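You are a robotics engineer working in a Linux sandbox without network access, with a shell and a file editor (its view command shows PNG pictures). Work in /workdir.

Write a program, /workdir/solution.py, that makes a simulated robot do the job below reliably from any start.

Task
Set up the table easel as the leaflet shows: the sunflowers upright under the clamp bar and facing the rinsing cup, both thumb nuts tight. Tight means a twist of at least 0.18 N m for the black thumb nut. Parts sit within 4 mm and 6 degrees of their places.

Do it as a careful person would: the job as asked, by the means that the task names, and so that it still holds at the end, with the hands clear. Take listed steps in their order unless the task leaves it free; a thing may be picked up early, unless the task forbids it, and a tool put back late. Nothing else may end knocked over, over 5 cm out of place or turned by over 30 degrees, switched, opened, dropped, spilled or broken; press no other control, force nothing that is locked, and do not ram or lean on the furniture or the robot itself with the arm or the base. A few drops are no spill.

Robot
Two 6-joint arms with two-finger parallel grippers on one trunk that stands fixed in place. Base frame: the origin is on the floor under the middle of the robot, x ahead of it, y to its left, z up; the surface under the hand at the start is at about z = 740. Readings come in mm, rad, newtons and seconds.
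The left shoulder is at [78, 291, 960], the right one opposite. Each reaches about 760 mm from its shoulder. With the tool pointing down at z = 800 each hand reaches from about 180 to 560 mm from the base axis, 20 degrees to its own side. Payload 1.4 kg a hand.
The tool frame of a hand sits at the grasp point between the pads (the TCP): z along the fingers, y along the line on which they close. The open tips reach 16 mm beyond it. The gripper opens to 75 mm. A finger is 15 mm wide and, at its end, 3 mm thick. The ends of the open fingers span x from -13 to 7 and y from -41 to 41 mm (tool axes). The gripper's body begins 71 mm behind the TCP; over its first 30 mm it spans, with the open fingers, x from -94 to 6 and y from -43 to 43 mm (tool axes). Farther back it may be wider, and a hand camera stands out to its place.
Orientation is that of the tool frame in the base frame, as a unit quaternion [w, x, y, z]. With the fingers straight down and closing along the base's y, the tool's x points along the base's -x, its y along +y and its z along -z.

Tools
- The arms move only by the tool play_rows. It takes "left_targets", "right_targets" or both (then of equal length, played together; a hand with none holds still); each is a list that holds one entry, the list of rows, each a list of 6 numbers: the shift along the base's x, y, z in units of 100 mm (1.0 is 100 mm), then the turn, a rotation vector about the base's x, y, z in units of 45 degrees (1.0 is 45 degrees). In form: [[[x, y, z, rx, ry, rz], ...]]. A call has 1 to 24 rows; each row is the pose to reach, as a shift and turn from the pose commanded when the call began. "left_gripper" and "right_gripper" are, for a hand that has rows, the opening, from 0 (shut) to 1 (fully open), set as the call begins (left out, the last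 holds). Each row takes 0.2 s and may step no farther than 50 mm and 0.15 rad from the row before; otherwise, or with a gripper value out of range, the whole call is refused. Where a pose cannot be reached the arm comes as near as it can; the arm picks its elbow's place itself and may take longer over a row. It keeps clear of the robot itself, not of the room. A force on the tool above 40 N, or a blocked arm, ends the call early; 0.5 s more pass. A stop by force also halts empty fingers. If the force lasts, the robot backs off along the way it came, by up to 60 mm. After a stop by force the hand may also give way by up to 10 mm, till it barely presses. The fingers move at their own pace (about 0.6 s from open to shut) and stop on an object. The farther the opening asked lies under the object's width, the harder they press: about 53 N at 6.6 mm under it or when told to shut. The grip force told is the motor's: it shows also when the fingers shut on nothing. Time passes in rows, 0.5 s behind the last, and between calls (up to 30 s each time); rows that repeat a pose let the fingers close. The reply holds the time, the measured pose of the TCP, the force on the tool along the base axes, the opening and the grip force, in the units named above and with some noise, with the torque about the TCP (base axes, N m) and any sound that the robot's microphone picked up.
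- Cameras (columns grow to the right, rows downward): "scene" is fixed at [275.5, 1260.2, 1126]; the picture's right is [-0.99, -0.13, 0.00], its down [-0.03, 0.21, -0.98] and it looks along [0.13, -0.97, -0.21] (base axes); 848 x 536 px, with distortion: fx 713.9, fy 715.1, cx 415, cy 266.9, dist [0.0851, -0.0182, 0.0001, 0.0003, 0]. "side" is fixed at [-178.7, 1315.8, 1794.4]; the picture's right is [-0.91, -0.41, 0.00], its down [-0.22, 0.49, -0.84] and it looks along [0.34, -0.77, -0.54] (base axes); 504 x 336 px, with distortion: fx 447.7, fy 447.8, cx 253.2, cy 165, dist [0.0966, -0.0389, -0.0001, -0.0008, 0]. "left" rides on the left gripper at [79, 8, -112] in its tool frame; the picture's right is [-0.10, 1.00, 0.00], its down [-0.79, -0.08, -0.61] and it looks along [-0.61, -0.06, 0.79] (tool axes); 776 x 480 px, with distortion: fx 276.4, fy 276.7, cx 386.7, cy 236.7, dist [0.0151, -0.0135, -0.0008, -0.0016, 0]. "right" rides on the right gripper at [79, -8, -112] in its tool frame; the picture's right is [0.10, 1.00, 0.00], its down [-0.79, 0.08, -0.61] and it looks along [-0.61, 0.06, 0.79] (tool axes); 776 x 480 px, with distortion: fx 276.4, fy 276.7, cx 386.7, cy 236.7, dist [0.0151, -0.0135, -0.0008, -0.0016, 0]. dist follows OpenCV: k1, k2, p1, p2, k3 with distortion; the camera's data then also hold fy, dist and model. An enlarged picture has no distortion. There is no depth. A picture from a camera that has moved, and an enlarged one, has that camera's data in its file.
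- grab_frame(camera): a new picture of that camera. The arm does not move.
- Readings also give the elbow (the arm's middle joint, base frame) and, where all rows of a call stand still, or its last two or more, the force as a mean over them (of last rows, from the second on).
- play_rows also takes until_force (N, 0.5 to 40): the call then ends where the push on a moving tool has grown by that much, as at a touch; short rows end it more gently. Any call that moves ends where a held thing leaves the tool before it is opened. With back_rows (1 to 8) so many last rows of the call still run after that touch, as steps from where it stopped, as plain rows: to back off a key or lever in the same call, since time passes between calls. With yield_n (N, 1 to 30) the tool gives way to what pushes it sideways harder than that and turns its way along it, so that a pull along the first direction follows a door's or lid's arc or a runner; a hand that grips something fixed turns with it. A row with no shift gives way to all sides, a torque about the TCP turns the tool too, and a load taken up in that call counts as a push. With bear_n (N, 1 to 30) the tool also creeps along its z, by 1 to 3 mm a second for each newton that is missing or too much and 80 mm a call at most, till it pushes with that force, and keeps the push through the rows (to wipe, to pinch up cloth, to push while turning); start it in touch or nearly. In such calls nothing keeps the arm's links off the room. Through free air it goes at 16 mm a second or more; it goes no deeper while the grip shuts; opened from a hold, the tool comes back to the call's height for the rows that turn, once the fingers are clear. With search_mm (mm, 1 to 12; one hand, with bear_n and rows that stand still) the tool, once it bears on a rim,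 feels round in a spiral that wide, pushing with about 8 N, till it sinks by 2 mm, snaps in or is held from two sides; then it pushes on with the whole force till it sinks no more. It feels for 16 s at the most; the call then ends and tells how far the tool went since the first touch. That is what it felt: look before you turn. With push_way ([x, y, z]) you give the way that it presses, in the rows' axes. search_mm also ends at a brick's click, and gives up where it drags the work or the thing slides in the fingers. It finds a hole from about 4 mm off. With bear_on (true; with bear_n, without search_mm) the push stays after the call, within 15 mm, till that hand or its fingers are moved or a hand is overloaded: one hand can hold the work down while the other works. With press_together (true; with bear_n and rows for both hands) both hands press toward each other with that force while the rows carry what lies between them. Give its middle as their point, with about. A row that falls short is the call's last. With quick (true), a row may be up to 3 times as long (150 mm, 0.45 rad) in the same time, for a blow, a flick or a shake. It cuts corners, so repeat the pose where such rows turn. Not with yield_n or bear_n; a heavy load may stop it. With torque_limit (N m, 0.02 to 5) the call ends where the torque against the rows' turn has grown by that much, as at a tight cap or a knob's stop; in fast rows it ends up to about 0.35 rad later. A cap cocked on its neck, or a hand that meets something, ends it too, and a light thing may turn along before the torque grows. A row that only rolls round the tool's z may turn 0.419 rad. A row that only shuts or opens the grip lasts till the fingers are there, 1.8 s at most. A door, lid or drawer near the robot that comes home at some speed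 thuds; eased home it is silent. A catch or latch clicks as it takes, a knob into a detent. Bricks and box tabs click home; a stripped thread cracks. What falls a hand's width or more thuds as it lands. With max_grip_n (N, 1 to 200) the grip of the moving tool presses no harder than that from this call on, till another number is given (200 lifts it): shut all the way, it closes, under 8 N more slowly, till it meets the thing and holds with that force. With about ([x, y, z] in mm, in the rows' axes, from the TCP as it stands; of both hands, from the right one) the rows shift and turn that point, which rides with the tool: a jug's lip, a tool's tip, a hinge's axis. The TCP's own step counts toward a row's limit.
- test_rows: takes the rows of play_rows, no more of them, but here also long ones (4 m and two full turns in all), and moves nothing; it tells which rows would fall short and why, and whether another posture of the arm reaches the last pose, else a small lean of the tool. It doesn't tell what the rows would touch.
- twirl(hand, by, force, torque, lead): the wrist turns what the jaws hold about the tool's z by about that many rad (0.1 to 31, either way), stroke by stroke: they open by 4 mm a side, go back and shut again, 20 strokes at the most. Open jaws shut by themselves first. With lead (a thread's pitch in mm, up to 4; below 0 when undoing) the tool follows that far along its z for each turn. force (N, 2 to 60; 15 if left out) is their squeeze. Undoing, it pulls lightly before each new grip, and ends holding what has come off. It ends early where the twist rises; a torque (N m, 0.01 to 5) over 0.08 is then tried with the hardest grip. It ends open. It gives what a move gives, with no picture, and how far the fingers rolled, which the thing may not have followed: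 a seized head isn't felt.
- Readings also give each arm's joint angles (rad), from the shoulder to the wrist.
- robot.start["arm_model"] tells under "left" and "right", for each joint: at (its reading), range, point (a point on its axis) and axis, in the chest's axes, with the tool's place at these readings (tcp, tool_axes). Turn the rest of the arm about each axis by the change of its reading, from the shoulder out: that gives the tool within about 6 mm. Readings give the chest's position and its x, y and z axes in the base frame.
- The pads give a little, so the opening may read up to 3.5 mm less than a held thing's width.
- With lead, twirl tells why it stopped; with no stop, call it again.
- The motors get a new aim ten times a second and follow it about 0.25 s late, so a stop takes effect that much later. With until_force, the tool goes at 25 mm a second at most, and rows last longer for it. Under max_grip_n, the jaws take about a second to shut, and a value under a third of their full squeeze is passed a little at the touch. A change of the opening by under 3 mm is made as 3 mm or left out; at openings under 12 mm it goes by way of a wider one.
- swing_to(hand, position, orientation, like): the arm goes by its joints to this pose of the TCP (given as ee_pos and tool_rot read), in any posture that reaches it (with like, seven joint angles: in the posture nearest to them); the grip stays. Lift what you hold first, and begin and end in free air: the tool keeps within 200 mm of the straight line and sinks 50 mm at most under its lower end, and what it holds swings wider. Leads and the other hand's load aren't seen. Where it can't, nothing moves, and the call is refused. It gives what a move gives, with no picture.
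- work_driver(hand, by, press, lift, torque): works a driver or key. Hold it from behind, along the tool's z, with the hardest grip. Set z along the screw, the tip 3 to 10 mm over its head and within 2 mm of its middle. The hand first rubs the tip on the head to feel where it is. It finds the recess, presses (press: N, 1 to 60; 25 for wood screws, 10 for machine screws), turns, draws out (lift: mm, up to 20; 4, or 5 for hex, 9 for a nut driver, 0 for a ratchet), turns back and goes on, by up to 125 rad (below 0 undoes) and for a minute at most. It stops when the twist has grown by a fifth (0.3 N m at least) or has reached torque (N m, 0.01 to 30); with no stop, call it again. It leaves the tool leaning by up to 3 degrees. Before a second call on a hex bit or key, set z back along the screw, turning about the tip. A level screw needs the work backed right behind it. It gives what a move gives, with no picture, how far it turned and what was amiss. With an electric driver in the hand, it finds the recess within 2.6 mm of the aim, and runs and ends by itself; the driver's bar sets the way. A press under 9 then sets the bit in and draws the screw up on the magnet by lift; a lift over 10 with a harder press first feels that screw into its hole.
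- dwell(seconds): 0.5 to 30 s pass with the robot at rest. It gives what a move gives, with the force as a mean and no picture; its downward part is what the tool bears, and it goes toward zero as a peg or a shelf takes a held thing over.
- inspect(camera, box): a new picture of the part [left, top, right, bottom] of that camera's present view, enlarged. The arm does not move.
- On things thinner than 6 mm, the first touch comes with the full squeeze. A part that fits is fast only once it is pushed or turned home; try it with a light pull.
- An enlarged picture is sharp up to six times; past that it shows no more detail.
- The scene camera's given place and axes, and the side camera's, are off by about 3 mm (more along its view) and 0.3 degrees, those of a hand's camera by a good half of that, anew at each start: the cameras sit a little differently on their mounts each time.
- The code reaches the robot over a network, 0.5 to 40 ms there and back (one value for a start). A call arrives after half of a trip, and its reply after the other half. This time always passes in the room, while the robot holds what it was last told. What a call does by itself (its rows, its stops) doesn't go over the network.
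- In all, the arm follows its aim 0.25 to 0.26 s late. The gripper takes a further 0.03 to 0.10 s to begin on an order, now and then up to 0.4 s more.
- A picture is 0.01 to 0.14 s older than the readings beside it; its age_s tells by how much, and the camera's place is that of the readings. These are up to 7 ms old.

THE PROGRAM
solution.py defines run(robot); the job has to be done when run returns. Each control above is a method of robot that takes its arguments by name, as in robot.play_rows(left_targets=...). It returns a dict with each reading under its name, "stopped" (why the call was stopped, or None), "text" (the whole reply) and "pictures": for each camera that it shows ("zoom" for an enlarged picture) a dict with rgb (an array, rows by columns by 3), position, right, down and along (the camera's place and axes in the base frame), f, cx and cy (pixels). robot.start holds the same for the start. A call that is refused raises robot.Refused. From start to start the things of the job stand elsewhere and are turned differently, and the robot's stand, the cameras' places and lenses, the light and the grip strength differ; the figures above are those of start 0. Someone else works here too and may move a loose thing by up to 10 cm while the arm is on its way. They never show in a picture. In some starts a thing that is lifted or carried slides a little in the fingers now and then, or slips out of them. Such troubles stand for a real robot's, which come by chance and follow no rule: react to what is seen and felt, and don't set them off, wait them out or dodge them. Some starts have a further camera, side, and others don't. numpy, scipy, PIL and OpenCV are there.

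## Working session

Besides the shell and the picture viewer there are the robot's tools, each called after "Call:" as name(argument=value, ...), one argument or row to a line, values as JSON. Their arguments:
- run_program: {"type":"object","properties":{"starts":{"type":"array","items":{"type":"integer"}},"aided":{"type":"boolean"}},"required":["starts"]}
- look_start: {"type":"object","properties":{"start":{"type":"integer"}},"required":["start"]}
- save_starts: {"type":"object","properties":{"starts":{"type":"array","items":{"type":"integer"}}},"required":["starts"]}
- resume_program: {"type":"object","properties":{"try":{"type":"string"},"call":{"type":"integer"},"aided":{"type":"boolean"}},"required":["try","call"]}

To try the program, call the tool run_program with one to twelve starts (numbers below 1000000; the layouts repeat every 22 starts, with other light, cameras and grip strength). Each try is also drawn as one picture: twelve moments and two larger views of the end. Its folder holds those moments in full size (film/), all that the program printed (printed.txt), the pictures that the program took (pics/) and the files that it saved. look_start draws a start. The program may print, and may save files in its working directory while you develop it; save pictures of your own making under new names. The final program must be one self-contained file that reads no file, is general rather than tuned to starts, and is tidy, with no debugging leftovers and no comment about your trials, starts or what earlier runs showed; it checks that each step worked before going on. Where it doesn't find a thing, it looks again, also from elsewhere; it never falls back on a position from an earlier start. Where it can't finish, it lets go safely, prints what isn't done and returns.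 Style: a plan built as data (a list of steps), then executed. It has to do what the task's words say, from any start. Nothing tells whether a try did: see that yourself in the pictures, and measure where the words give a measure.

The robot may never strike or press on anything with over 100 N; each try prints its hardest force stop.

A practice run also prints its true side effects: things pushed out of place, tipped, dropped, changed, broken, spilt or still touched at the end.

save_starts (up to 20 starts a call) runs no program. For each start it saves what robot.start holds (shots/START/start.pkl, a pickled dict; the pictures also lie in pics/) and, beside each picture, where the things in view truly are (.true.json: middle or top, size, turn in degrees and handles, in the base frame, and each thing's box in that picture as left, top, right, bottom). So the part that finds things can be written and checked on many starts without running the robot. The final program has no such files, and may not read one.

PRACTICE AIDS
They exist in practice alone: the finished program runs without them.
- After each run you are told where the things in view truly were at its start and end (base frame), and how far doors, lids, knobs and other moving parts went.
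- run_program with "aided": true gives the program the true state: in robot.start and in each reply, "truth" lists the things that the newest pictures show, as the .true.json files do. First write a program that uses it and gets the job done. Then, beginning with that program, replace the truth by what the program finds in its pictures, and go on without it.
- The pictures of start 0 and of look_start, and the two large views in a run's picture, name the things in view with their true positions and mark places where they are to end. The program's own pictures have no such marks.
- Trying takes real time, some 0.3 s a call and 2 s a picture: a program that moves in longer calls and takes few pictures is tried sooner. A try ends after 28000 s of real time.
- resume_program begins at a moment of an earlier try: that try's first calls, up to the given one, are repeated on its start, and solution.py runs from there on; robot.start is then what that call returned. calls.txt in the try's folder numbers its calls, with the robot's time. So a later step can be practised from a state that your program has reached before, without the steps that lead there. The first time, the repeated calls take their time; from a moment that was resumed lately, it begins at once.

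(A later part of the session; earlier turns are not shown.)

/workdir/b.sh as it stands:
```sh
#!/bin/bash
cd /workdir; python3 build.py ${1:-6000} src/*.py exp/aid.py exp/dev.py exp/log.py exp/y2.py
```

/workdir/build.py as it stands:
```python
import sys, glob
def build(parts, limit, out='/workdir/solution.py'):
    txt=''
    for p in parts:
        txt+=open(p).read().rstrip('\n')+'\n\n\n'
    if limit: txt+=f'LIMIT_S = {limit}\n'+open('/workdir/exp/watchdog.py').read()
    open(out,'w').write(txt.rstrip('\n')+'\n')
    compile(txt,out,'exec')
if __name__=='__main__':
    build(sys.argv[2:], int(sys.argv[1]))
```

```bash
cd /workdir; cat src/j_hands.py
```

```text
# ---------------------------------------------------------------- handling the parts

GRIP = dict(cup=18.0, canvas=30.0, nut=30.0)
PARKED = {hand: inverse(hand, pose((205, 500 * s, 975), tool_axes(0.95 * s, 0.25))) for hand, s in SIDE.items()}


class Hands:
    def __init__(self, rig, eyes, planner):
        self.rig, self.eyes, self.planner, self.world = rig, eyes, planner, rig.world
        self.foot, self.grips = self.world.parts["foot"], {}

    def space(self, hand, opening=0.0):
        world = self.world
        load = [part for part in world.present() if world.carrier(part) == hand]
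        return Space(world, hand, max(opening, world.opening[hand]),
                     load=[(part.shape, inv(world.tool(hand)) @ world.place(part)) for part in load])

    def check(self, hand, stopped):
        """Raise if the held part is gone or the move was cut short."""
        part = self.world.held(hand)
        if part and self.world.opening[hand] < self.grips[hand].width - 6:
            self.rig.grip(hand, self.grips[hand].width + 0.7 * GAPE)
            self.lose(part)
            raise Setback(f"the {part.kind} slipped out of the fingers")
        if stopped:
            raise Setback(f"the {hand} arm stopped: {stopped}")

    def lose(self, part):
        """A part is not where it was thought to be: it has fallen along its way down, or lies somewhere else."""
        world, T = self.world, self.world.place(part)
        part.last, part.fitted = T[:3, 3], False
        if part is self.foot:
            world.put(part, None, flat_pose(*T[:2, 3], yaw_of(T)), doubt((5, 5, 0.05), (0.02, 0.02, 3)))
        elif isinstance(part.parent, str) and self.engaged(part, 25.0):
            world.attach(part, self.foot)
        elif part.parent is not None:
            part.parent = part.local = None
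        part.sure = False

    def confirm(self, parts, cameras, points=None):
        missing = self.eyes.watch(parts, cameras, points)
        for part in missing:
            if part.parent is None:
                self.lose(part)
        if missing:
            raise Setback(f"the {missing[0].kind} is not where it was expected")

    # Through free air

    def travel(self, hand, q, opening=None, then=()):
        """Go to a posture; the other arm first gets out of its way, and of the postures that follow."""
        space = self.space(hand, opening or 0.0)
        way = space.route(self.world.q[hand], q) if space.gap_to_other(np.array([q, *then])).min() > 25 else None
        if way is None and not np.allclose(self.world.q[OTHER[hand]], PARKED[OTHER[hand]], atol=0.1):
            self.park(OTHER[hand])
            way = self.space(hand, opening or 0.0).route(self.world.q[hand], q)
        self.go(hand, way, opening)

    def go(self, hand, way, opening=None):
        if way is None:
            raise Setback(f"the {hand} arm has no free way")
        for q in way[1:]:
            self.check(hand, self.rig.follow(hand, [q], 0.7 if self.world.held(hand) else 1.0, opening=opening))

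    def park(self, hand):
        self.go(hand, self.space(hand).route(self.world.q[hand], PARKED[hand]))

    def slide(self, hand, *targets, **options):
        self.check(hand, self.rig.slide(hand, *targets, **options))

    # Taking and letting go

    def pads(self, hand):
        return self.world.tool(hand) @ pose(PAD)

    def grasp(self, part, hold):
        """Go to a part, looking at it on the way, and shut the fingers on it."""
        world, hand, before = self.world, hold.hand, self.world.place(part)

        def aim(distance):
            T = world.place(part)
            if np.linalg.norm(apply(T, part.shape.corners) - apply(before, part.shape.corners), axis=1).max() > 18:
                raise Setback(f"the {part.kind} has moved")
            return backoff(rocked(T, T @ hold.tool, hold.tilt)[0], distance)

        opening = min(hold.width + (GAPE + 40 * abs(hold.tilt) if part.parent is None else 0.7 * GAPE), 75.0)
        self.travel(hand, world.joints(hand, aim(55.0)), opening, then=[world.joints(hand, aim(0.0))])
        self.confirm([part], [hand, "scene"])
        self.slide(hand, aim(20.0))
        self.confirm([part], [hand], around(apply(aim(0.0), PAD), 90))
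        self.slide(hand, aim(10.0), aim(1.5), pace=0.3)
        self.rig.settle(hand, aim(0.0), apply(aim(0.0), PAD), 1.2, 1.2, 3)
        if hold.tilt:
            T = world.place(part)
            self.rig.bear(hand, [between(aim(0.0), rocked(T, T @ hold.tool, hold.tilt)[1], s) for s in np.linspace(0.1, 1, 10)],
                          T[:3, 3], np.zeros(3), opening=0.0, max_grip_n=6.0)
            part.local = turned(T, T[:3, 0] * hold.tilt, T[:3, 3])
            world.loosen(part, doubt(3.0, 4.0))
        self.shut(part, hold)

    def squeeze(self, hand, width, force):
        """Shut the fingers; tells whether they came to rest on something of this width."""
        for _ in range(4):
            self.rig.grip(hand, 0.0, max_grip_n=force)
            excess = self.world.opening[hand] - width
            if excess < 0.7 and self.rig.reply[hand + "_grasp_force"] > 0.6 * min(force, 40.0):
                break
        return -5.0 < excess < 2.5

    def shut(self, part, hold, force=None):
        world, hand = self.world, hold.hand
        if not self.squeeze(hand, hold.width, force or GRIP.get(part.kind, 200.0)):
            self.rig.grip(hand, min(hold.width + GAPE, 75.0))
            self.withdraw(hand)
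            raise Setback(f"the fingers did not get hold of the {part.kind}")
        self.grips[hand], part.fitted = hold, False
        part.rest = part.local if part.parent is None else part.rest
        world.attach(part, hand)
        world.loosen(part, doubt((0.7, 2.0, 0.7), (1.5, 1.0, 1.5)), self.pads(hand))
        world.assume(part, hand, inv(hold.tool), self.pads(hand), doubt((30, 0.3, 30), (0.4, 30, 0.3)))

    def review(self, hand, cameras, size, points=None, others=()):
        """Look how the held part sits; it may have slid between the pads by about `size` mm or degrees."""
        part = self.world.held(hand)
        self.world.loosen(part, doubt((size, 0.05, size), (0.1, size, 0.1)), self.pads(hand))
        self.confirm([part, *others], cameras, points)

    def pick(self, part, hold):
        self.grasp(part, hold)
        up = self.world.place(part)[:3, 2] if hold.tilt else EZ
        T = self.world.tool(hold.hand)
        self.slide(hold.hand, shifted(T, 18 * up), shifted(T, 18 * up + (LIFT - 18) * EZ), pace=0.3)
        self.review(hold.hand, [hold.hand, "scene"], 2.0)

    def open(self, hand, width):
        """Ease the push and open the fingers a little wider than the thing between them."""
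        T = self.world.tool(hand)
        self.rig.bear(hand, [T], T[:3, 3], np.zeros(3))
        self.rig.grip(hand, min(width + 0.7 * GAPE, 75.0))

    def release(self, hand, parent):
        """Let go of the held part and draw back."""
        world, part = self.world, self.world.held(hand)
        self.open(hand, self.grips[hand].width)
        world.attach(part, parent)
        world.loosen(part, doubt(1.0, 1.0))
        self.withdraw(hand)
        return part

    def withdraw(self, hand):
        T = self.world.tool(hand)
        ways = [backoff(T, 55.0), shifted(T, -55 * T[:3, 2]), shifted(T, 55 * EZ), backoff(T, 28.0), shifted(T, -28 * T[:3, 2])]
        q = self.world.joints(hand, np.array([[between(T, B, s) for s in (0.15, 0.3, 0.6, 1.0)] for B in ways]))
        gaps = self.space(hand).clearance(q.reshape(-1, 6)).reshape(len(ways), -1)
        scores = np.minimum(gaps.min(1), 4.0) + 0.1 * np.minimum(gaps[:, -1], 20.0) + 100 * np.minimum(slack(q).min(1), 0.0)
        self.slide(hand, ways[np.argmax(scores - 0.1 * np.arange(len(ways)))], pace=0.35)

    def orient(self, hand, scores):
        """Give the held part the one of its equivalent frames that scores best where it is going."""
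        part, hold = self.world.held(hand), self.grips[hand]
        if scores[hold.index].max() == NONE:
            raise Setback(f"the {part.kind} cannot be taken to its place as it is held")
        tool = GRASPS[part.kind].poses[hold.index, scores[hold.index].argmax()]
        self.world.relabel(part, hold.tool @ inv(tool))
        self.grips[hand] = hold._replace(tool=tool)

    def put_down(self, hand, spot):
        """Set the held part on the table."""
        world, part = self.world, self.world.held(hand)
        only = (np.arange(len(GRASPS[part.kind].worth)) == self.grips[hand].index)[:, None]
        self.orient(hand, self.planner.holds(hand, part, spot, self.planner.scene(), among=only))
        self.travel(hand, world.joints(hand, shifted(spot, LIFT * EZ) @ inv(part.local)), then=[world.joints(hand, spot @ inv(part.local))])
        self.review(hand, [hand, "scene"], 3.0)
        self.slide(hand, shifted(spot, 7 * EZ) @ inv(part.local), pace=0.4)
        self.rig.settle(hand, shifted(spot, 5 * EZ) @ inv(part.local), spot[:3, 3], 1.5, 0.8, 2)
        self.touch_down(hand, spot)
        self.let_stand(hand, spot)

    def touch_down(self, hand, spot):
        part = self.world.held(hand)
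        for _ in range(10):
            height = self.world.place(part)[2, 3] - spot[2, 3]
            self.check(hand, self.rig.bear(hand, [shifted(spot, (height - k) * EZ) @ inv(part.local) for k in (1.5, 3.0)],
                                           spot[:3, 3], -1.0 * EZ * (height < 2)))
            now = self.world.place(part)[2, 3] - spot[2, 3]
            if now < -4 or now < 1.5 and height - now < 1.0:
                break

    def let_stand(self, hand, spot):
        """Let go of a part that stands on the table as `spot` does, and look where it is."""
        world, part = self.world, self.release(hand, None)
        T, middle = world.place(part), pose(apply(world.place(part), part.shape.middle))
        level = turned(spot, rotvec(T[:3, :3] @ spot[:3, :3].T) * EZ, spot[:3, 3])
        level[:2, 3] += (middle[:3, 3] - apply(level, part.shape.middle))[:2]
        world.put(part, None, level, np.zeros(6))
        world.loosen(part, doubt((3, 3, 0.05), (0.02, 0.02, 2)), middle)
        self.confirm([part], [hand, "scene"])

    def move_foot(self, hold, way):
        world, hand = self.world, hold.hand
        self.travel(hand, world.joints(hand, backoff(way[0] @ hold.tool, 55.0)), then=world.joints(hand, way @ hold.tool))
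        self.grasp(self.foot, hold)
        lifted = way[1, 2, 3] > TABLE + 1
        targets = [shifted(T, (2.0 if k < len(way) - 2 or not lifted else 8.0) * EZ) @ inv(self.foot.local) for k, T in enumerate(way[1:])]
        self.slide(hand, *targets, pace=0.35)
        if lifted:
            self.review(hand, [hand, "scene"], 3.0)
        self.touch_down(hand, way[-1])
        self.let_stand(hand, way[-1])

    # Fitting a part

    def seat(self, part, height=0.0):
        """The pose that a part should have at a height above its place, going by what it rests on."""
        world, seat, site = self.world, SEATS[part.name], self.world.place(self.foot)
        T = site @ shifted(seat.pose, height * EZ)
        if seat.bases == ("foot",):
            return T
        moves = [world.place(world.parts[name]) @ inv(site @ SEATS[name].pose) for name in seat.bases]
        if len(moves) == 1:
            return moves[0] @ T
        a, b = (apply(move @ T, x * EX) for move, x in zip(moves, (-POST_X, POST_X)))
        return pose((a + b) / 2, rot(EZ * np.cross(T[:3, 0], unit(b - a))[2]) @ T[:3, :3])

    def height(self, part):
        return (inv(self.seat(part)) @ self.world.place(part))[2, 3]

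    def misfit(self, part, height=None):
        """How far (mm) and how askew (degrees) a part is from the line to its place, or from one height on it."""
        D = inv(self.seat(part, self.height(part) if height is None else height)) @ self.world.place(part)
        turn = math.acos(min(D[2, 2], 1.0)) if part.kind in ("nut", "cup") else np.linalg.norm(rotvec(D[:3, :3]))
        return np.linalg.norm(D[:3, 3]), turn / DEG

    def engaged(self, part, above=0.0):
        """Whether a part is in line with its place and below the first opening on its way, or so far above it."""
        if part is self.foot:
            return False
        shift, turn = self.misfit(part)
        return shift < 9 and turn < 12 and -8 < self.height(part) < SEATS[part.name].mouths[0][0] + above

    def caught(self, part):
        """Whether a part is so far down its way that it would stay in it when let go of."""
        if not self.engaged(part):
            return False
        mouth = min(mouth for mouth, play in SEATS[part.name].mouths if play)
        return self.height(part) < mouth - (0.7 if part.kind == "nut" else min(mouth / 3, 8.0))

    def aim(self, part, height, sideways=(0, 0), yaw=0.0):
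        return self.seat(part, height) @ pose((*sideways, 0), rot(EZ * yaw)) @ inv(part.local)

    def focus(self, part, height):
        """Points around the spot where a part meets what it goes on."""
        half = np.clip(part.shape.hi[0] + 25, 50, 110)
        return apply(self.seat(part, height), [(x, y, z) for x in (-half, half) for y in (-40, 40) for z in (-55, 60)])

    def bases(self, part):
        return [self.world.parts[name] for name in SEATS[part.name].bases]

    def disturb(self, size):
        """Allow that the easel has been pushed about by so many millimetres."""
        self.world.loosen(self.foot, doubt((size, size, 0.05), (0.05 * size, 0.05 * size, size / 2)))
        self.world.sway(0.15 * min(size, 2.0))

    def examine(self, hand, part, size):
        """Look from all sides how the held part stands to its place; either may have moved by about `size`."""
        self.disturb(size)
        self.review(hand, self.eyes.fixed[:1] + [OTHER[hand], hand] + self.eyes.fixed[1:], size,
                    self.focus(part, self.height(part)), [self.foot])

    def bring(self, hand):
        """Carry the held part over its place, with the other hand's camera set to watch."""
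        world, part = self.world, self.world.held(hand)
        self.orient(hand, self.planner.seat_scores(hand, part, world.place(self.foot), self.planner.scene()))
        top = SEATS[part.name].mouths[0][0]
        down = world.joints(hand, np.array([self.aim(part, top + HOVER), self.aim(part, top / 2), self.aim(part, 0.0)]))
        if slack(down).min() < 0:
            raise Setback(f"the {part.kind} cannot be taken to its place as it is held")
        higher = [q for q in world.joints(hand, np.array([self.aim(part, top + h) for h in (32, 24)])) if slack(q) > 0.02]
        self.travel(hand, (higher + [down[0]])[0], then=down)
        self.station(OTHER[hand], part, down)
        self.examine(hand, part, 3.0)

    def station(self, hand, part, keep_clear):
        points = self.focus(part, SEATS[part.name].mouths[0][0] - 10)
        for q in self.eyes.best_viewpoints(hand, points, part, self.bases(part), keep_clear):
            way = self.space(hand).route(self.world.q[hand], q)
            if way:
                return self.go(hand, way)

    def align(self, hand, part, mouth, play):
        """Stop just above an opening and set the part over it."""
        if self.height(part) > mouth + 7:
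            self.slide(hand, self.aim(part, mouth + 7), pace=0.3)
        self.examine(hand, part, 0.7)
        self.rig.settle(hand, self.aim(part, mouth + 3.5), self.seat(part, mouth + 3.5)[:3, 3], play * 1.3, 0.5, 4)
        self.check(hand, None)

    def sink(self, hand, part, end, step):
        """Lower the part to a height, working it round where it catches; tells whether it got there."""
        stalls, lowest = 0, self.height(part)
        for _ in range(20 + int(lowest - end) // 3):
            height = self.height(part)
            if height < end + 0.7 or stalls and end == 0 and lowest < 2.5:
                return True
            if stalls == 7:
                break
            goal = lowest - (2.5 if stalls else np.clip(lowest - end, 2.5, step))
            if stalls:
                angles, radius = np.arange(8) * math.pi / 4 * (-1) ** stalls, min(1.2 + 0.6 * stalls, 3.2)
                poses = [self.aim(part, goal, (radius * math.cos(a), radius * math.sin(a)), 0.4 * radius * DEG * math.sin(1.5 * a))
                         for a in angles]
            else:
                poses = [self.aim(part, h) for h in np.linspace(height, goal, 3)[1:-1]]
            self.check(hand, self.rig.bear(hand, poses + [self.aim(part, goal)], self.seat(part, height)[:3, 3], -min(stalls, 4) * EZ))
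            stalls = stalls + 1 if lowest - self.height(part) < max(0.3 * (lowest - goal), 1.2 * bool(stalls)) else 0
            lowest = min(lowest, self.height(part))
            if stalls in (2, 4, 6):
                self.examine(hand, part, 1.5)
                lowest = self.height(part)
        return False

    def insert(self, hand):
        part = self.world.held(hand)
        for mouth, play in SEATS[part.name].mouths:
            if self.height(part) > mouth - 4:
                if play:
                    self.align(hand, part, mouth, play)
                if not (self.sink(hand, part, mouth + 3, 10.0) and self.sink(hand, part, max(mouth - 5, 0), 2.5)):
                    raise Setback(f"the {part.kind} does not go in")
        if not self.sink(hand, part, 0, 10.0):
            raise Setback(f"the {part.kind} does not go all the way down")
        self.check(hand, self.rig.bear(hand, [self.aim(part, self.height(part) - 2)] * 2, self.seat(part)[:3, 3], -4.0 * EZ))

    def lift_out(self, hand):
        part = self.world.held(hand)
        top = SEATS[part.name].mouths[0][0] + HOVER
        self.slide(hand, *[self.aim(part, h) for h in np.linspace(self.height(part), top, 4)[1:]], pace=0.25)

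    def suppose(self, part, height):
        """Take a part to be on its way down at about this height, with the play that it has there."""
        self.world.put(part, self.foot, inv(self.world.place(self.foot)) @ self.seat(part, height), np.zeros(6))
        play = doubt((3.0, 0.6, 2.0), (2.0, 0.5, 0.5)) if part.kind == "canvas" else doubt((0.6, 0.6, 2.0), 0.9)
        self.world.loosen(part, play, self.seat(part, height + min(part.shape.middle[2], 20.0)))

    def inspect(self, part, cameras):
        """Look whether a part that has been let go of sits in its place."""
        self.suppose(part, 0.0)
        self.disturb(1.5)
        if self.eyes.watch([self.foot, part], cameras, self.focus(part, 0.0)):
            part.sure = False
            raise Setback(f"the {part.kind} does not show in its place")
        shift, turn = self.misfit(part, min(self.height(part), 0.0))
        part.fitted = shift < 3.0 and turn < 4.0
        if not part.fitted:
            raise Setback(f"the {part.kind} sits {shift:.0f} mm and {turn:.0f} degrees off its place")

    def trace(self, part):
        """Look along a part's way down for where it has come to rest."""
        top = SEATS[part.name].mouths[0][0]
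        self.disturb(3.0)
        self.confirm([self.foot], self.eyes.fixed + list(SIDE), np.vstack([self.focus(part, 0.0), self.focus(part, top)]))
        heights, backing = np.linspace(0, top, int(top / 7) + 2), []
        for height in heights:
            self.suppose(part, height)
            backing.append(sum(self.eyes.backing(part)) * (1.0 if height else 1.05))
        self.suppose(part, heights[np.argmax(backing)])
        part.sure = self.eyes.accept(part)
```

```bash
cd /workdir; cat src/k_nuts.py src/l_job.py
```

```text
# ---------------------------------------------------------------- turning the nuts

THREAD, LEAD = 6.2, 1.0
TWIST, DRAG = 0.3, 0.15
Effort = namedtuple("Effort", "grip press")
SPIN, DRAW = Effort(20.0, 2.0), Effort(200.0, 7.0)


class Wrench:
    """Turns a nut about its stud, stroke by stroke."""

    def __init__(self, hands):
        self.hands, self.rig, self.world, self.planner = hands, hands.rig, hands.world, hands.planner

    @staticmethod
    def arc(seat, tool, start, end):
        """The poses of a tool that goes clockwise round a nut's seat from one angle to another."""
        return np.array([seat @ pose(R=rot(-EZ * a)) @ tool for a in np.linspace(start, end, int(abs(end - start) / 0.135) + 2)])

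    def turn(self, hand, seat, tool, start, end, press, **options):
        """Turn the gripped nut while pressing on it; tells why the arm stopped, if it did."""
        return self.rig.bear(hand, self.arc(seat, tool, start, end)[1:], seat[:3, 3], -press * EZ, **options)

    def start(self, hand):
        """Work the held nut onto the tip of its stud, give it a first turn and let go."""
        hands, part = self.hands, self.world.held(hand)
        (mouth, play), = SEATS[part.name].mouths
        if not hands.caught(part):
            hands.align(hand, part, mouth, play)
        for _ in range(4):
            if not hands.caught(part):
                hands.sink(hand, part, THREAD + 0.7, 2.5)
                hands.examine(hand, part, 1.0)
        if hands.caught(part):
            seat = hands.seat(part, hands.height(part) - 0.5)
            hands.check(hand, self.turn(hand, seat, inv(part.local), 0.0, FIRST_STROKE * NOTCH, SPIN.press))
            hands.examine(hand, part, 1.0)
        if not hands.caught(part):
            raise Setback("the nut does not go on its stud")
        hands.release(hand, hands.foot)
        hands.suppose(part, THREAD - LEAD * FIRST_STROKE * NOTCH / (2 * math.pi))

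    def tighten(self, part):
        """Spin a nut down its thread, draw it tight and look that it sits on the bar."""
        hands, height = self.hands, np.clip(self.hands.height(part), 0.0, THREAD)
        hold, stroke = self.planner.stroke(part, hands.seat(part, height / 2))
        hand, twists, stiff = hold.hand, [DRAG] * 3, False
        self.approach(part, hold, height, stroke)
        for _ in range(int((height + 3.0) / LEAD * 2 * math.pi / stroke)):
            near = stiff or height < 0.45 + LEAD * stroke / (2 * math.pi)
            seat = self.take(part, hold, max(height, 0.0), (DRAW if near else SPIN).grip)
            if near:
                tight = self.draw(hand, seat, hold.tool, stroke, twists)
            else:
                tight, stiff = False, self.turn(hand, seat, hold.tool, 0.0, stroke, SPIN.press, torque_limit=TWIST)
            hands.open(hand, hold.width)
            angle = np.clip(wrap(-yaw_of(inv(seat) @ self.world.tool(hand) @ inv(hold.tool)) - stroke / 2) + stroke / 2, 0.0, stroke)
            height -= LEAD * angle / (2 * math.pi)
            if tight:
                hands.withdraw(hand)
                return hands.inspect(part, [hand, OTHER[hand]] + hands.eyes.fixed)
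            hands.slide(hand, *self.arc(seat, hold.tool, angle, 0.0)[1:], pace=1.0)
            hands.suppose(part, max(height, 0.0))
            hands.disturb(2.0 if near or stiff else 0.6)
            hands.confirm([hands.foot], [hand] + ["scene", OTHER[hand]] * bool(near or stiff), hands.focus(part, 0.0))
        raise Setback("the nut does not get tight")

    def approach(self, part, hold, height, stroke):
        hands, world, hand = self.hands, self.world, hold.hand
        arc = world.joints(hand, self.arc(hands.seat(part, height), hold.tool, 0.0, stroke))
        hands.travel(hand, world.joints(hand, backoff(hands.seat(part, height) @ hold.tool, 55.0)), hold.width + 0.7 * GAPE, arc)
        hands.disturb(2.0)
        hands.confirm([hands.foot], [hand, "scene"], hands.focus(part, 0.0))
        hands.slide(hand, backoff(hands.seat(part, height) @ hold.tool, 15.0), pace=0.4)
        hands.confirm([hands.foot], [hand], hands.focus(part, 0.0))
        hands.slide(hand, hands.seat(part, height) @ hold.tool, pace=0.3)

    def take(self, part, hold, height, force):
        """Shut the fingers on a nut that is on its stud; returns the nut's seat at that height."""
        seat = self.hands.seat(part, height)
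        self.rig.settle(hold.hand, seat @ hold.tool, seat[:3, 3], 1.4, 1.5, 2)
        if not self.hands.squeeze(hold.hand, hold.width, force):
            self.rig.grip(hold.hand, hold.width + GAPE)
            part.sure = False
            raise Setback("the fingers did not get hold of the nut")
        return seat

    def draw(self, hand, seat, tool, stroke, twists):
        """Turn in small steps; tells whether the twist, less the arm's own drag, came up to TWIST."""
        angle, recent = 0.0, [0.0, 0.0]
        while angle < stroke and min(recent[-2:]) < TWIST:
            step = min((2.0 if recent[-1] > 0.1 else 6.0) * DEG, stroke - angle + 1e-6)
            self.hands.check(hand, self.turn(hand, seat, tool, angle, angle + step, DRAW.press))
            reply, lever = self.rig.reply, self.world.tool(hand)[:3, 3] - seat[:3, 3]
            twist = reply[hand + "_ft_torque"][2] + np.cross(lever / 1000, reply[hand + "_contact_force"])[2]
            recent.append(twist - np.median(twists))
            twists += [twist] * int(recent[-1] < 0.1)
            angle += step
        return min(recent[-2:]) >= TWIST
# ---------------------------------------------------------------- the job

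Step = namedtuple("Step", "text action part")
ATTEMPTS = 6
LOOKOUTS = [{hand: inverse(hand, pose((x, y * s, z), tool_axes(heading * s, lean))) for hand, s in SIDE.items()}
            for x, y, z, heading, lean in ((330, 280, 1080, -0.15, 0.6), (300, 440, 1080, 0.2, 0.55), (420, 200, 1100, -0.3, 0.5))]


class Job:
    def __init__(self, robot):
        self.world = World(robot.start)
        self.rig, self.planner = Rig(robot, self.world), Planner(self.world)
        self.eyes, self.finder = Eyes(self.rig), Finder(self.rig)
        self.hands = Hands(self.rig, self.eyes, self.planner)
        self.wrench, self.foot = Wrench(self.hands), self.hands.foot

    # Finding

    def look_from(self, postures, fallen):
        """Take each free hand to the first of its postures that it has a way to, and look."""
        for hand, some in postures.items():
            for q in () if self.world.held(hand) else some:
                space = self.hands.space(hand)
                way = space.clearance(q[None])[0] > CRUISE and space.route(self.world.q[hand], q, 120)
                if way:
                    self.hands.go(hand, way)
                    break
        self.finder.scan(list(SIDE) + self.eyes.fixed, fallen)

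    def locate(self, parts):
        """Find those of the parts whose place is not known, looking from ever more places."""
        for round_ in range(len(LOOKOUTS) + 3):
            for part in parts:
                if not part.sure and part.parent is self.foot and self.foot.sure:
                    self.hands.trace(part)
            missing = [part for part in parts if not part.sure]
            if not missing:
                return
            postures = {hand: [q] for hand, q in LOOKOUTS[round_ - 1].items()} if 0 < round_ <= len(LOOKOUTS) else {}
            if round_ > len(LOOKOUTS) and missing[0].last is not None:
                target = np.r_[missing[0].last[:2], TABLE]
                postures = {hand: self.eyes.viewpoints(hand, target, (330,), (45, 70))[round_ % 2::2][::3] for hand in SIDE}
            self.look_from(postures, fallen=round_ > 1 or missing[0].rest is not None and not missing[0].known)
        missing = [part.kind for part in parts if not part.sure]
        if missing:
            raise Setback("cannot find the " + ", ".join(missing))

    # Steps

    def survey(self, _):
        self.look_from({}, False)
        self.look_from({hand: [q] for hand, q in LOOKOUTS[0].items()}, False)
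        self.locate([self.foot] + [self.world.parts[name] for name in SEATS])
        self.planner.rim = np.vstack([apply(self.world.place(part), part.shape.corners) for part in self.world.present()])

    def site(self, part):
        """Move the foot if the steps from this part on are easier with it elsewhere; tells whether it did."""
        names = list(SEATS)[list(SEATS).index(part.name):]
        self.locate([self.foot] + [self.world.parts[name] for name in names])
        move = self.planner.better_site(names)
        if move:
            self.hands.move_foot(*move)
        return bool(move)

    def fetch(self, part):
        """Get a part in hand, by a hold with which it can go on to its place; returns the hand."""
        hands, planner = self.hands, self.planner
        for _ in range(5):
            self.locate([self.foot, part])
            if self.world.carrier(part):
                return part.parent
            if part.parent is self.foot:
                hold, spot = planner.regrip(part, hands.seat(part), planner.scene(part)), None
            else:
                hold, spot = planner.transfer(part, self.world.place(self.foot), planner.scene(part))
            if hold is None and not self.site(part):
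                break
            if hold:
                (hands.grasp if part.parent else hands.pick)(part, hold)
            if spot is not None:
                hands.put_down(hold.hand, spot)
        raise Setback(f"found no way to take the {part.kind} to its place")

    def fit(self, part):
        hands = self.hands
        self.locate([self.foot, part])
        if part.parent is self.foot and hands.height(part) < 3.0:
            return hands.inspect(part, self.eyes.fixed + list(SIDE))
        hand = self.fetch(part)
        if not hands.engaged(part):
            hands.bring(hand)
        hands.insert(hand)
        hands.release(hand, self.foot)
        hands.inspect(part, ["scene", OTHER[hand], hand])

    def screw(self, part):
        self.locate([self.foot, part])
        if part.parent is not self.foot:
            hand = self.fetch(part)
            if not self.hands.engaged(part):
                self.hands.bring(hand)
            self.wrench.start(hand)
        self.wrench.tighten(part)

    def finish(self, _):
        self.locate([self.foot])
        for hand in SIDE:
            self.hands.park(hand)
        self.hands.disturb(1.0)
        self.hands.confirm([self.foot], self.eyes.fixed)

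    # When something goes wrong

    def recover(self, attempt):
        """Leave the arms free for another try; every other time a held part is put down, to be taken anew."""
        hands, world = self.hands, self.world
        for hand in SIDE:
            part = world.held(hand)
            if part is self.foot:
                spot = flat_pose(*world.place(part)[:2, 3], yaw_of(world.place(part)))
                hands.touch_down(hand, spot)
                hands.let_stand(hand, spot)
            elif part and hands.caught(part):
                hands.release(hand, self.foot).sure = False
            elif part:
                if hands.engaged(part):
                    hands.lift_out(hand)
                if attempt % 2 and (part.kind != "canvas" or attempt == ATTEMPTS - 1):
                    hands.put_down(hand, self.planner.aside(hands.grips[hand], part))
            elif hands.space(hand).clearance(world.q[hand][None])[0] < 12:
                if self.rig.reply[hand + "_grasp_force"] > 3.0:
                    hands.open(hand, world.opening[hand])
                hands.withdraw(hand)

    def carry_out(self, step):
        """Do a step, trying again after each setback; tells whether it is done."""
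        for attempt in range(ATTEMPTS):
            try:
                step.action(self, self.world.parts.get(step.part))
                return True
            except Setback as setback:
                print(f"{step.text}: {setback}")
            for _ in range(2):
                try:
                    self.recover(attempt)
                    break
                except Setback as setback:
                    print(f"making ready again: {setback}")
        return False


PLAN = [Step("find the parts", Job.survey, None),
        Step("stand the foot within reach", Job.site, "post1"),
        Step("put the first upright into the foot", Job.fit, "post1"),
        Step("put the second upright into the foot", Job.fit, "post2"),
        Step("stand the easel within reach", Job.site, "ledge"),
        Step("slide the ledge down the uprights", Job.fit, "ledge"),
        Step("stand the canvas in the ledge", Job.fit, "canvas"),
        Step("slide the clamp bar onto the canvas", Job.fit, "clamp"),
        Step("put the head bar on the studs", Job.fit, "head"),
        Step("tighten the first thumb nut", Job.screw, "nut1"),
        Step("tighten the second thumb nut", Job.screw, "nut2"),
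        Step("set the rinsing cup in its recess", Job.fit, "cup"),
        Step("take the hands clear", Job.finish, None)]


def run(robot):
    job = Job(robot)
    for done, step in enumerate(PLAN):
        if not job.carry_out(step):
            print("Not done: " + "; ".join(step.text for step in PLAN[done:]))
            return
    print("The easel is set up.")
```

```bash
cd /workdir; cat mk.py t21.py mock.py; cat /tmp/mock_all.txt | cut -c1-220
```

```text
import sys, os, io, contextlib
from mock import *
from solution import *
def job_at(n, k, d='/tmp/mk%d'):
    m=Mock(n); job,_=S.restore(m, (d%n)+f'/step{k:02d}.pkl'); S.RIG[0],S.HANDS[0],S.JOB[0]=job.rig,job.hands,job
    os.chdir('/tmp'); return job
quiet=lambda: contextlib.redirect_stdout(io.StringIO())
from mk import *
import cv2
def draw(w,extra=(),title='',mark=None):
    s=0.55; im=np.full((int(800*s),int(1400*s),3),255,np.uint8)
    px=lambda P: np.column_stack([(700-P[:,1])*s,(900-P[:,0])*s]).astype(np.int32)
    for p,T in [(p,w.place(p)) for p in w.present()]+list(extra):
        for so in p.shape.solids: cv2.polylines(im,[cv2.convexHull(px(apply(T,so.corners)))],True,(0,0,255) if p is mark else (0,0,0),1)
        cv2.putText(im,p.name,tuple(int(v) for v in px(apply(T,p.shape.middle)[None])[0]),0,0.35,(255,0,0),1)
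    for h in SIDE: cv2.circle(im,tuple(int(v) for v in px(arm_base(h)[None]+(50,0,0))[0]),6,(0,150,0),-1)
    cv2.putText(im,title,(5,15),0,0.5,(0,0,0),1); return im
def diag(job,name):
    w=job.world; pl=job.planner; p=w.parts[name]; T=w.place(p); G=GRASPS[p.kind]; sc=pl.scene(p); out=f'{name} at {apply(T,p.shape.middle).round()} {yaw_of(T)/DEG:.0f} foot {w.place(job.foot)[:2,3].round()} {yaw_of(w.place(job.foot))/DEG:.0f}'
    for h in SIDE:
        s0=slack(w.joints(h,T@G.poses)); free=pl.holds(h,p,T,{}); full=pl.holds(h,p,T,sc); use=pl.seat_scores(h,p,w.place(job.foot),sc)
        out+=f'\n   {h}: reach {(s0>0.025).any(1).sum()} (best {s0.max():.2f}) alone {(free>NONE).any(1).sum()} in scene {(full>NONE).any(1).sum()} seat {(use>NONE).any(1).sum()}'
    print(out)
if __name__=='__main__':
    ims=[]
    for n,k,name in ((0,8,'nut1'),(1,4,'ledge'),(9,10,'cup'),(12,5,'canvas'),(15,4,'ledge'),(19,7,'head'),(20,4,'ledge')):
        job=job_at(n,k); print(n,end=' '); diag(job,name); ims.append(draw(job.world,title=str(n),mark=job.world.parts[name]))
    ims.append(ims[0]*0+255); cv2.imwrite('/workdir/v.png',np.vstack([np.hstack(ims[k:k+2]) for k in range(0,8,2)]))
import pickle, json, glob, time, os, sys
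import solution as S, numpy as np
from scipy.spatial.transform import Rotation
WIDTH=[0]
if hasattr(S,'Hands'):
    _shut=S.Hands.shut
    def shut(self,part,hold,*a): WIDTH[0]=hold.width-0.8; return _shut(self,part,hold,*a)
    S.Hands.shut=shut; S.World.see=lambda *a,**k:{}; S.FRICTION*=0.01; S.KEEP[0]=False
    def scan(self,*a):
        if not self.world.parts['foot'].known: S.aid_init(self.world,self.rig.robot.start['truth'],1.0)
        for p in self.world.present(): p.sure=True
    S.Finder.scan=scan; S.Eyes.watch=lambda *a,**k:[]; _sink=S.Hands.sink; S.STIFFNESS*=1000
if hasattr(S,'Wrench'):
    _draw=S.Wrench.draw
    def draw(self,hand,*a):
        m=self.rig.robot._r; m.r[hand+'_ft_torque']=[0,0,0.6 if len(a[-1])>10 else 0.1]; r=_draw(self,hand,*a); m.r[hand+'_ft_torque']=[0,0,0]; return r
    S.Wrench.draw=draw
class Mock:
    Refused=type('Refused',(Exception,),{})
    def __init__(s,n):
        s.start=pickle.load(open(f'/workdir/shots/{n}/start.pkl','rb'))
        th={}
        for f in glob.glob(f'/workdir/shots/{n}/pics/*.true.json'):
            for t in json.load(open(f))['things']: th[(t['name'],tuple(t['centre']))]=t
        s.start['truth']=list(th.values()); s.n=0; s.rows=0; s.r=dict(s.start,**{'left_mean force':[0,0,0],'right_mean force':[0,0,0]},left_ft_torque=[0,0,0],right_ft_torque=[0,0,0],time=0,stopped=None,pictures={},text='')
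        s.T={h:S.forward(h,S.joints_of(h,s.start[h+'_joint angles'])) for h in S.SIDE}
    def play_rows(s,**k):
        s.n+=1
        for h in S.SIDE:
            if h+'_targets' in k:
                rows=np.array(k[h+'_targets'][0]); s.rows+=len(rows); assert len(rows)<=24
                r=rows[-1]; T=s.T[h]; s.T[h]=T=S.pose(T[:3,3]+100*r[:3],S.rot(r[3:]*np.pi/4)@T[:3,:3]); q=S.inverse(h,T); sg=S.SIDE[h]
                s.r[h+'_joint angles']=[-sg*q[0],q[1],0,q[2],q[3],sg*q[4]+np.pi/2,sg*q[5]]; s.r[h+'_ee_pos']=list(T[:3,3])
                if h+'_gripper' in k: s.r[h+'_width']=75*k[h+'_gripper'] or WIDTH[0]; s.r[h+'_grasp_force']=50
        return dict(s.r)
    def adopt(s,rig):
        for h in S.SIDE:
            s.T[h]=rig.drives[h].aim; s.play_rows(**{h+'_targets':[[[0]*6]],h+'_gripper':rig.world.opening[h]/75})
    def dwell(s,**k): return dict(s.r)
    def pic(s,c): p=dict(s.start['pictures'][c]); p['rgb']=p['rgb']*0; return p
    def grab_frame(s,camera): s.n+=1; return dict(pictures={camera:s.pic(camera)})
    def inspect(s,camera,box): s.n+=1; return dict(pictures={'zoom':s.pic(camera)})
if __name__=='__main__':
    os.chdir('/tmp')
    for n in map(int,sys.argv[1:]):
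        m=Mock(n); t=time.time(); S.run(m); print(n,m.n,m.rows,round(time.time()-t),flush=True); os.system(f'mkdir -p mk{n}; mv log.txt step*.pkl mk{n}/')
GAVE UP: tighten the first thumb nut | 6 setbacks ['tighten the first thumb nut: found no way to take the nut to its place', 'tighten the first thumb nut: found no way to take the nut to its place']
0 211 910 45
GAVE UP: slide the ledge down the uprights | 6 setbacks ['de the ledge down the uprights: found no way to take the ledge to its place', 'de the ledge down the uprights: found no way to take the ledge to its place']
1 44 191 36
GAVE UP: set the rinsing cup in its recess | 6 setbacks ['set the rinsing cup in its recess: the left arm has no free way', 'set the rinsing cup in its recess: the left arm has no free way']
2 566 2553 57
done | 0 setbacks []
3 573 2858 33
done | 0 setbacks []
4 593 2825 27
done | 0 setbacks []
5 539 2632 35
GAVE UP: set the rinsing cup in its recess | 12 setbacks ['set the rinsing cup in its recess: the right arm has no free way', 'set the rinsing cup in its recess: the right arm has no free way']
6 582 2943 79
done | 0 setbacks []
7 634 3148 45
done | 0 setbacks []
8 579 2725 37
GAVE UP: set the rinsing cup in its recess | 6 setbacks ['et the rinsing cup in its recess: found no way to take the cup to its place', 'et the rinsing cup in its recess: found no way to take the cup to its place']
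9 594 2616 52
done | 0 setbacks []
10 609 2590 28
done | 0 setbacks []
11 566 2927 31
GAVE UP: stand the canvas in the ledge | 6 setbacks ['stand the canvas in the ledge: found no way to take the canvas to its place', 'stand the canvas in the ledge: found no way to take the canvas to its place']
12 120 535 46
done | 0 setbacks []
13 500 2586 34
done | 0 setbacks []
14 515 2554 31
GAVE UP: slide the ledge down the uprights | 6 setbacks ['de the ledge down the uprights: found no way to take the ledge to its place', 'de the ledge down the uprights: found no way to take the ledge to its place']
15 73 298 27
GAVE UP: set the rinsing cup in its recess | 12 setbacks ['set the rinsing cup in its recess: the left arm has no free way', 'set the rinsing cup in its recess: the left arm has no free way']
16 528 2517 84
done | 0 setbacks []
17 584 2810 25
GAVE UP: set the rinsing cup in its recess | 12 setbacks ['set the rinsing cup in its recess: the left arm has no free way', 'set the rinsing cup in its recess: the left arm has no free way']
18 510 2561 83
GAVE UP: put the head bar on the studs | 6 setbacks ['put the head bar on the studs: found no way to take the head to its place', 'put the head bar on the studs: found no way to take the head to its place']
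19 205 884 61
GAVE UP: slide the ledge down the uprights | 6 setbacks ['de the ledge down the uprights: found no way to take the ledge to its place', 'de the ledge down the uprights: found no way to take the ledge to its place']
20 60 282 44
done | 0 setbacks []
21 561 2726 43
```

```bash
cd /workdir; cat src/e_space.py src/f_rig.py
```

```text
# ---------------------------------------------------------------- room to move

CRUISE = 20.0
JOINT_COST = np.array([1.6, 1.4, 1.2, 0.9, 0.9, 0.7])


class Space:
    """What one arm, with this opening and this load, has to keep clear of.

    `load` is a list of (shape, pose in the tool's frame); `scene` maps parts to their poses.
    """

    def __init__(self, world, hand, opening, load=(), scene=None, alone=False, trunk=True):
        self.world, self.hand, self.load = world, hand, list(load)
        if scene is None:
            scene = {part: world.place(part) for part in world.present() if world.carrier(part) != hand}
        skin = hand_skin(opening)
        self.own = len(skin)
        self.points = np.vstack([skin] + [apply(local, shape.skin) for shape, local in load])
        self.spare = np.zeros(len(self.points))
        self.spare[:self.own] = np.clip(-0.07 * skin[:, 2], 0.0, 7.0)
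        self.centre = (self.points.min(0) + self.points.max(0)) / 2
        self.radius = np.linalg.norm(self.points - self.centre, axis=1).max() + 40.0
        self.bodies = [(solid, inv(T), 8.0 if part.kind == "leaflet" else 0.0)
                       for part, T in scene.items() for solid in part.shape.solids]
        self.bodies += [(solid, np.eye(4), 5.0) for solid in TRUNK + SURROUNDINGS if trunk]
        self.other = None if alone else world.balls(OTHER[hand])

    def hand_clearance(self, T):
        """The least gap (mm, 40 at most) between the hand or its load and the things around, for an array of poses."""
        P, centre = apply(T, self.points), apply(T, self.centre[None])[:, 0]
        gaps = np.minimum((P[..., 2] - self.spare).min(1) - TABLE, 40.0)
        for solid, back, extra in self.bodies:
            near = solid.distance(apply(back, centre)) < self.radius
            if near.any():
                distances = solid.distance(apply(back, P[near])) - self.spare - extra
                gaps[near] = np.minimum(gaps[near], distances.min(1))
        return gaps

    def clearance(self, q):
        """The same for the whole arm, for an array of postures."""
        T = self.world.tool(self.hand, q)
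        P = apply(T, self.points)
        balls, radii = self.world.balls(self.hand, q, palm=False)
        gaps = np.minimum(self.hand_clearance(T), (balls[..., 2] - radii).min(1) - 8.0 - TABLE)
        for solid, back, extra in self.bodies:
            gaps = np.minimum(gaps, (solid.distance(apply(back, balls[:, 3:])) - radii[3:]).min(1) - 6.0 - extra)
        gaps = np.minimum(gaps, self.gap_to_balls(P[:, :self.own:3], balls[:, :5], radii[:5]) + 5.0)
        if self.load:
            gaps = np.minimum(gaps, self.gap_to_balls(P[:, self.own::2], balls[:, :12], radii[:12]))
        if self.other is not None:
            gaps = np.minimum(gaps, self.gap_to_other(q))
        return gaps

    def gap_to_other(self, q):
        centres, sizes = self.other
        balls, radii = self.world.balls(self.hand, q, palm=False)
        links = (np.linalg.norm(balls[:, :, None] - centres, axis=-1) - radii[:, None] - sizes).min((1, 2))
        return np.minimum(links, self.gap_to_balls(apply(self.world.tool(self.hand, q), self.points[::2]), centres[None], sizes)) - 8.0

    @staticmethod
    def gap_to_balls(P, centres, radii):
        squares = (P * P).sum(-1)[..., None] - 2 * P @ centres.swapaxes(1, 2) + (centres * centres).sum(-1)[:, None]
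        return (np.sqrt(np.maximum(squares.min(1), 0.0)) - radii).min(1)

    def route(self, start, goal, tries=500):
        """Postures that lead from start to goal by free straight stretches in joint space, or None."""
        ends, rng = np.array([start, goal]), np.random.default_rng(0)
        tight = np.minimum(self.clearance(ends), CRUISE) - 2.0
        narrow = min(slack(ends).min() - 0.01, 0.03)

        def free(a, b):
            """The postures on the way from a to b, as far as it is free, and whether that is all the way."""
            q = np.linspace(a, b, int(span(b - a) / 0.06) + 3)
            need = np.minimum((tight + 35.0 * span(q[:, None] - ends)).min(1), CRUISE)
            for first in range(1, len(q), 5):
                some = slice(first, first + 5)
                blocked = (self.clearance(q[some]) < need[some]) | (slack(q[some]) < narrow)
                if blocked.any():
                    return q[:first + blocked.argmax()], False
            return q, True

        def grow(tree, target):
            """A tree holds ways from one end; lengthen the one that ends nearest to the target."""
            way = tree[span(np.array([way[-1] for way in tree]) - target).argmin()]
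            q, arrived = free(way[-1], target)
            tree += [way + [posture] for posture in q[1:][::-1][0 if arrived else 1::5][::-1]]
            return way + [target] if arrived else None

        if free(start, goal)[1]:
            return [start, goal]
        trees = [[[start]], [[goal]]]
        for k in range(tries):
            tree, count = trees[k % 2], len(trees[k % 2])
            grow(tree, self.near(tree[rng.integers(count)][-1], rng))
            rest = len(tree) > count and grow(trees[1 - k % 2], tree[-1][-1])
            if rest:
                way = tree[-1] + rest[-2::-1]
                return straightened(way[::-1] if k % 2 else way, lambda a, b: free(a, b)[1], rng)
        return None

    def near(self, q, rng):
        """A posture to try from q: by the joints, or with the tool shifted (mostly up and back) and turned about the vertical."""
        if rng.random() < 0.35:
            return np.clip(q + rng.normal(0, 0.6, 6) / JOINT_COST, Q_LOW, Q_HIGH)
        T = forward(self.hand, q)
        shift = rng.normal(50 * EZ - 40 * T[:3, 2], 70) * rng.uniform(0.4, 1.6)
        return inverse(self.hand, shifted(turned(T, rng.normal(0, 0.5) * rng.random() * EZ, T[:3, 3]), shift))


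def span(step):
    return np.linalg.norm(step * JOINT_COST, axis=-1)


def straightened(way, free, rng):
    """The way without needless corners, and with those that stay drawn in."""
    for _ in range(3):
        short, done = [way[0]], 0
        for k in range(1, len(way)):
            if k > done:
                done = next((j for j in range(len(way) - 1, k, -1) if free(short[-1], way[j])), k)
                short.append(way[done])
        way = short
        for k in range(1, len(way) - 1):
            corner = way[k] + rng.uniform(0.2, 0.5) * ((way[k - 1] + way[k + 1]) / 2 - way[k])
            if free(way[k - 1], corner) and free(corner, way[k + 1]):
                way[k] = corner
    return way
# ---------------------------------------------------------------- moving and looking

ROW_SHIFT, ROW_TURN, ROWS = 49.0, 0.147, 24
FRICTION = np.array([0.2, 0.75, 0.65, 0.55, 0.5, 0.4]) * DEG
FLEX, ASTRAY = 0.08, 9.0 * DEG
STIFFNESS = np.array([70.0, 70.0, 60.0, 18.0, 22.0, 14.0]) * 1000


class Setback(Exception):
    """Something did not work out."""


class Drive:
    """Keeps, for one arm, the commanded pose and how far each joint trails its command."""

    def __init__(self, hand, q):
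        self.hand, self.aim = hand, forward(hand, q)
        self.way, self.wanted = np.zeros(6), q
        self.lead = np.column_stack([np.zeros(6), FRICTION])
        self.spread = np.array([np.diag([0.5 * DEG, 0.2 * DEG]) ** 2] * 6)

    def command(self, path, way):
        """The commanded poses that drag the joints along a path, and the ways in which they last move."""
        if slack(path).min() < min(slack(path[0]), 0.0) - 0.02:
            raise Setback(f"the {self.hand} arm cannot reach so far")
        commands, last = [], path[0].copy()
        way = way.copy()
        for q in path[1:]:
            moving = np.abs(q - last) > 0.02 * DEG
            way[moving], last[moving] = np.sign(q - last)[moving], q[moving]
            commands.append(q + self.lead[:, 0] + way * self.lead[:, 1])
        return forward(self.hand, np.clip(commands, Q_LOW + 0.002, Q_HIGH - 0.002)), way

    def learn(self, before, q):
        trail, travel = inverse(self.hand, self.aim) - q, min(np.linalg.norm(q - before), 1.0)
        for k in np.flatnonzero(self.way):
            self.spread[k] += np.diag([0.3 * DEG, 0.1 * DEG]) ** 2 * (travel + 0.03)
            h = np.array([1.0, self.way[k]])
            gain = self.spread[k] @ h / (h @ self.spread[k] @ h + (0.18 * DEG) ** 2)
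            self.lead[k] += gain * (trail[k] - h @ self.lead[k])
            self.spread[k] -= np.outer(gain, h @ self.spread[k])
        self.lead[:, 1] = np.clip(self.lead[:, 1], 0.5 * FRICTION, 2.0 * FRICTION)

    def reset(self, q):
        """After a stop the command is only known to lie near the arm."""
        self.aim, self.way = forward(self.hand, q), np.zeros(6)
        self.lead[:, 0] = 0.0
        self.spread[:, 0, 0] += (0.7 * DEG) ** 2


class Rig:
    def __init__(self, robot, world):
        self.robot, self.world, self.reply = robot, world, robot.start
        self.drives = {hand: Drive(hand, world.q[hand]) for hand in SIDE}

    def read(self, reply):
        self.reply = reply
        for hand in SIDE:
            q = joints_of(hand, reply[hand + "_joint angles"])
            points, axes, T = chain(hand, q)
            J = np.cross(axes, T[:3, 3] - points).T
            self.world.moved(hand, q + J.T @ np.linalg.solve(J @ J.T + 4000 * np.eye(3), reply[hand + "_ee_pos"] - T[:3, 3]))
            self.world.opening[hand] = reply[hand + "_width"]
        return reply.get("stopped")

    def play(self, hand, poses, opening=None, **options):
        """Send commanded poses as rows; tells why the robot stopped early, if it did."""
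        drive, steps = self.drives[hand], []
        for A, B in zip([drive.aim, *poses], poses):
            d, r = gap(A, B)
            n = int(max(np.linalg.norm(d) / ROW_SHIFT, np.linalg.norm(r) / ROW_TURN)) + 1
            steps += [between(A, B, k / n) for k in range(1, n + 1)]
        self.world.flexed(hand, np.zeros(6))
        if opening is not None:
            options[hand + "_gripper"] = float(np.clip(opening / 75.0, 0.0, 1.0))
        for first in range(0, len(steps), ROWS):
            rows = [np.r_[d / 100, r / (45 * DEG)].tolist() for d, r in (gap(drive.aim, T) for T in steps[first:first + ROWS])]
            try:
                stopped = self.read(self.robot.play_rows(**{hand + "_targets": [rows]}, **options))
            except self.robot.Refused as refusal:
                raise Setback(f"a move was refused: {refusal}") from None
            drive.aim = steps[first:first + ROWS][-1]
            if not stopped and np.abs(inverse(hand, drive.aim) - self.world.q[hand]).max() > ASTRAY:
                stopped = "it fell short of its aim"
            if stopped:
                drive.reset(self.world.q[hand])
                return stopped
        return None

    def follow(self, hand, postures, pace=1.0, **options):
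        """Move through the postures, at a share of the top speed and gently at both ends."""
        drive, before = self.drives[hand], self.world.q[hand]
        corners = [before, *postures]
        fine = np.vstack([before] + [np.linspace(a, b, int(np.abs(b - a).max() / 0.02) + 2)[1:]
                                     for a, b in zip(corners, corners[1:])])
        T = forward(hand, fine)
        turns = np.arccos(np.clip(((T[1:, :3, :3] * T[:-1, :3, :3]).sum((1, 2)) - 1) / 2, -1, 1))
        shifts = np.linalg.norm(np.diff(T[:, :3, 3], axis=0), axis=1)
        length = np.r_[0.0, np.cumsum(np.maximum(shifts / 42.0, turns / 0.125) + 1e-9)] / pace
        count = int(length[-1] + 1.9) if length[-1] > 0.3 else 1
        speeds = np.minimum(np.minimum(np.arange(count) + 1.0, count - np.arange(count) - 0.4) / 2, 1.0)
        times = np.r_[0.0, np.cumsum(speeds)] / speeds.sum() * length[-1]
        path = np.column_stack([np.interp(times, length, column) for column in fine.T])
        poses, drive.way = drive.command(path, drive.way)
        stopped = self.play(hand, poses, **options)
        if not stopped:
            drive.learn(before, self.world.q[hand])
        return stopped

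    def slide(self, hand, *targets, pace=0.6, **options):
        """Move the tool on straight lines through true poses."""
        poses = []
        for A, B in zip([self.world.tool(hand), *targets], targets):
            d, r = gap(A, B)
            n = int(max(np.linalg.norm(d) / 12.0, np.linalg.norm(r) / 0.06)) + 1
            poses += [between(A, B, k / n) for k in range(1, n + 1)]
        return self.follow(hand, self.world.joints(hand, np.array(poses)), pace, **options)

    def settle(self, hand, T, point, shift=0.4, turn=0.4, tries=5):
        """Bring the tool to a pose so that a point fixed to it is within `shift` mm sideways; tells how far off it is."""
        for attempt in range(tries + 1):
            now = self.world.tool(hand)
            miss = apply(now @ inv(T), point) - point
            off = max(np.linalg.norm(miss * (1, 1, 0.4)), np.linalg.norm(gap(now, T)[1]) / DEG * shift / turn)
            if off < shift or attempt == tries or self.slide(hand, T, pace=0.3):
                return off

    def bear(self, hand, poses, point, force, **options):
        """Move through true poses in touch with something, pushing at a point with a force besides."""
        drive, q = self.drives[hand], self.world.q[hand]
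        points, axes, _ = chain(hand, q)
        strain = np.cross(axes, point - points) @ force / STIFFNESS
        path = np.vstack([q, self.world.joints(hand, np.array(poses)) + strain])
        commands, drive.way = drive.command(path, drive.way)
        stopped = self.play(hand, commands, **options)
        self.world.flexed(hand, FLEX * (self.world.q[hand] - path[-1]))
        return stopped

    def grip(self, hand, opening, rows=1, **options):
        return self.play(hand, [self.drives[hand].aim] * rows, opening, **options)

    def picture(self, camera, box=None):
        if box is None:
            picture = self.robot.grab_frame(camera=camera)["pictures"][camera]
        else:
            picture = self.robot.inspect(camera=camera, box=box)["pictures"]["zoom"]
        return View(picture)
```

```bash
cd /workdir; ./b.sh 9000; export OMP_NUM_THREADS=1 OPENBLAS_NUM_THREADS=1; timeout 500 python3 t21.py
```

```text
0 nut1 at [305. 150. 746.] -152 foot [ 550. -125.] -135
   left: reach 11 (best 0.88) alone 8 in scene 8 seat 0
   right: reach 11 (best 0.80) alone 8 in scene 8 seat 1
1 ledge at [ 688. -363.  753.] -62 foot [ 448. -121.] 176
   left: reach 0 (best -0.09) alone 0 in scene 0 seat 0
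   right: reach 13 (best 0.16) alone 4 in scene 0 seat 0
9 cup at [745. 146. 765.] 38 foot [500. -75.] -30
   left: reach 0 (best 0.01) alone 0 in scene 0 seat 4
   right: reach 0 (best -0.09) alone 0 in scene 0 seat 9
12 canvas at [ 637. -415.  811.] -78 foot [ 532. -132.] -120
   left: reach 0 (best -0.09) alone 0 in scene 0 seat 0
   right: reach 0 (best -0.02) alone 0 in scene 0 seat 15
15 ledge at [ 336. -541.  753.] 80 foot [ 425. -250.] -180
   left: reach 0 (best -0.09) alone 0 in scene 0 seat 0
   right: reach 95 (best 0.80) alone 61 in scene 44 seat 0
19 head at [ 610. -144.  747.] -88 foot [ 425. -125.] -105
   left: reach 0 (best -0.09) alone 0 in scene 0 seat 4
   right: reach 0 (best -0.09) alone 0 in scene 0 seat 28
20 ledge at [ 292. -480.  753.] -87 foot [ 350. -100.] 0
   left: reach 0 (best -0.09) alone 0 in scene 0 seat 0
   right: reach 96 (best 0.85) alone 59 in scene 59 seat 0
```

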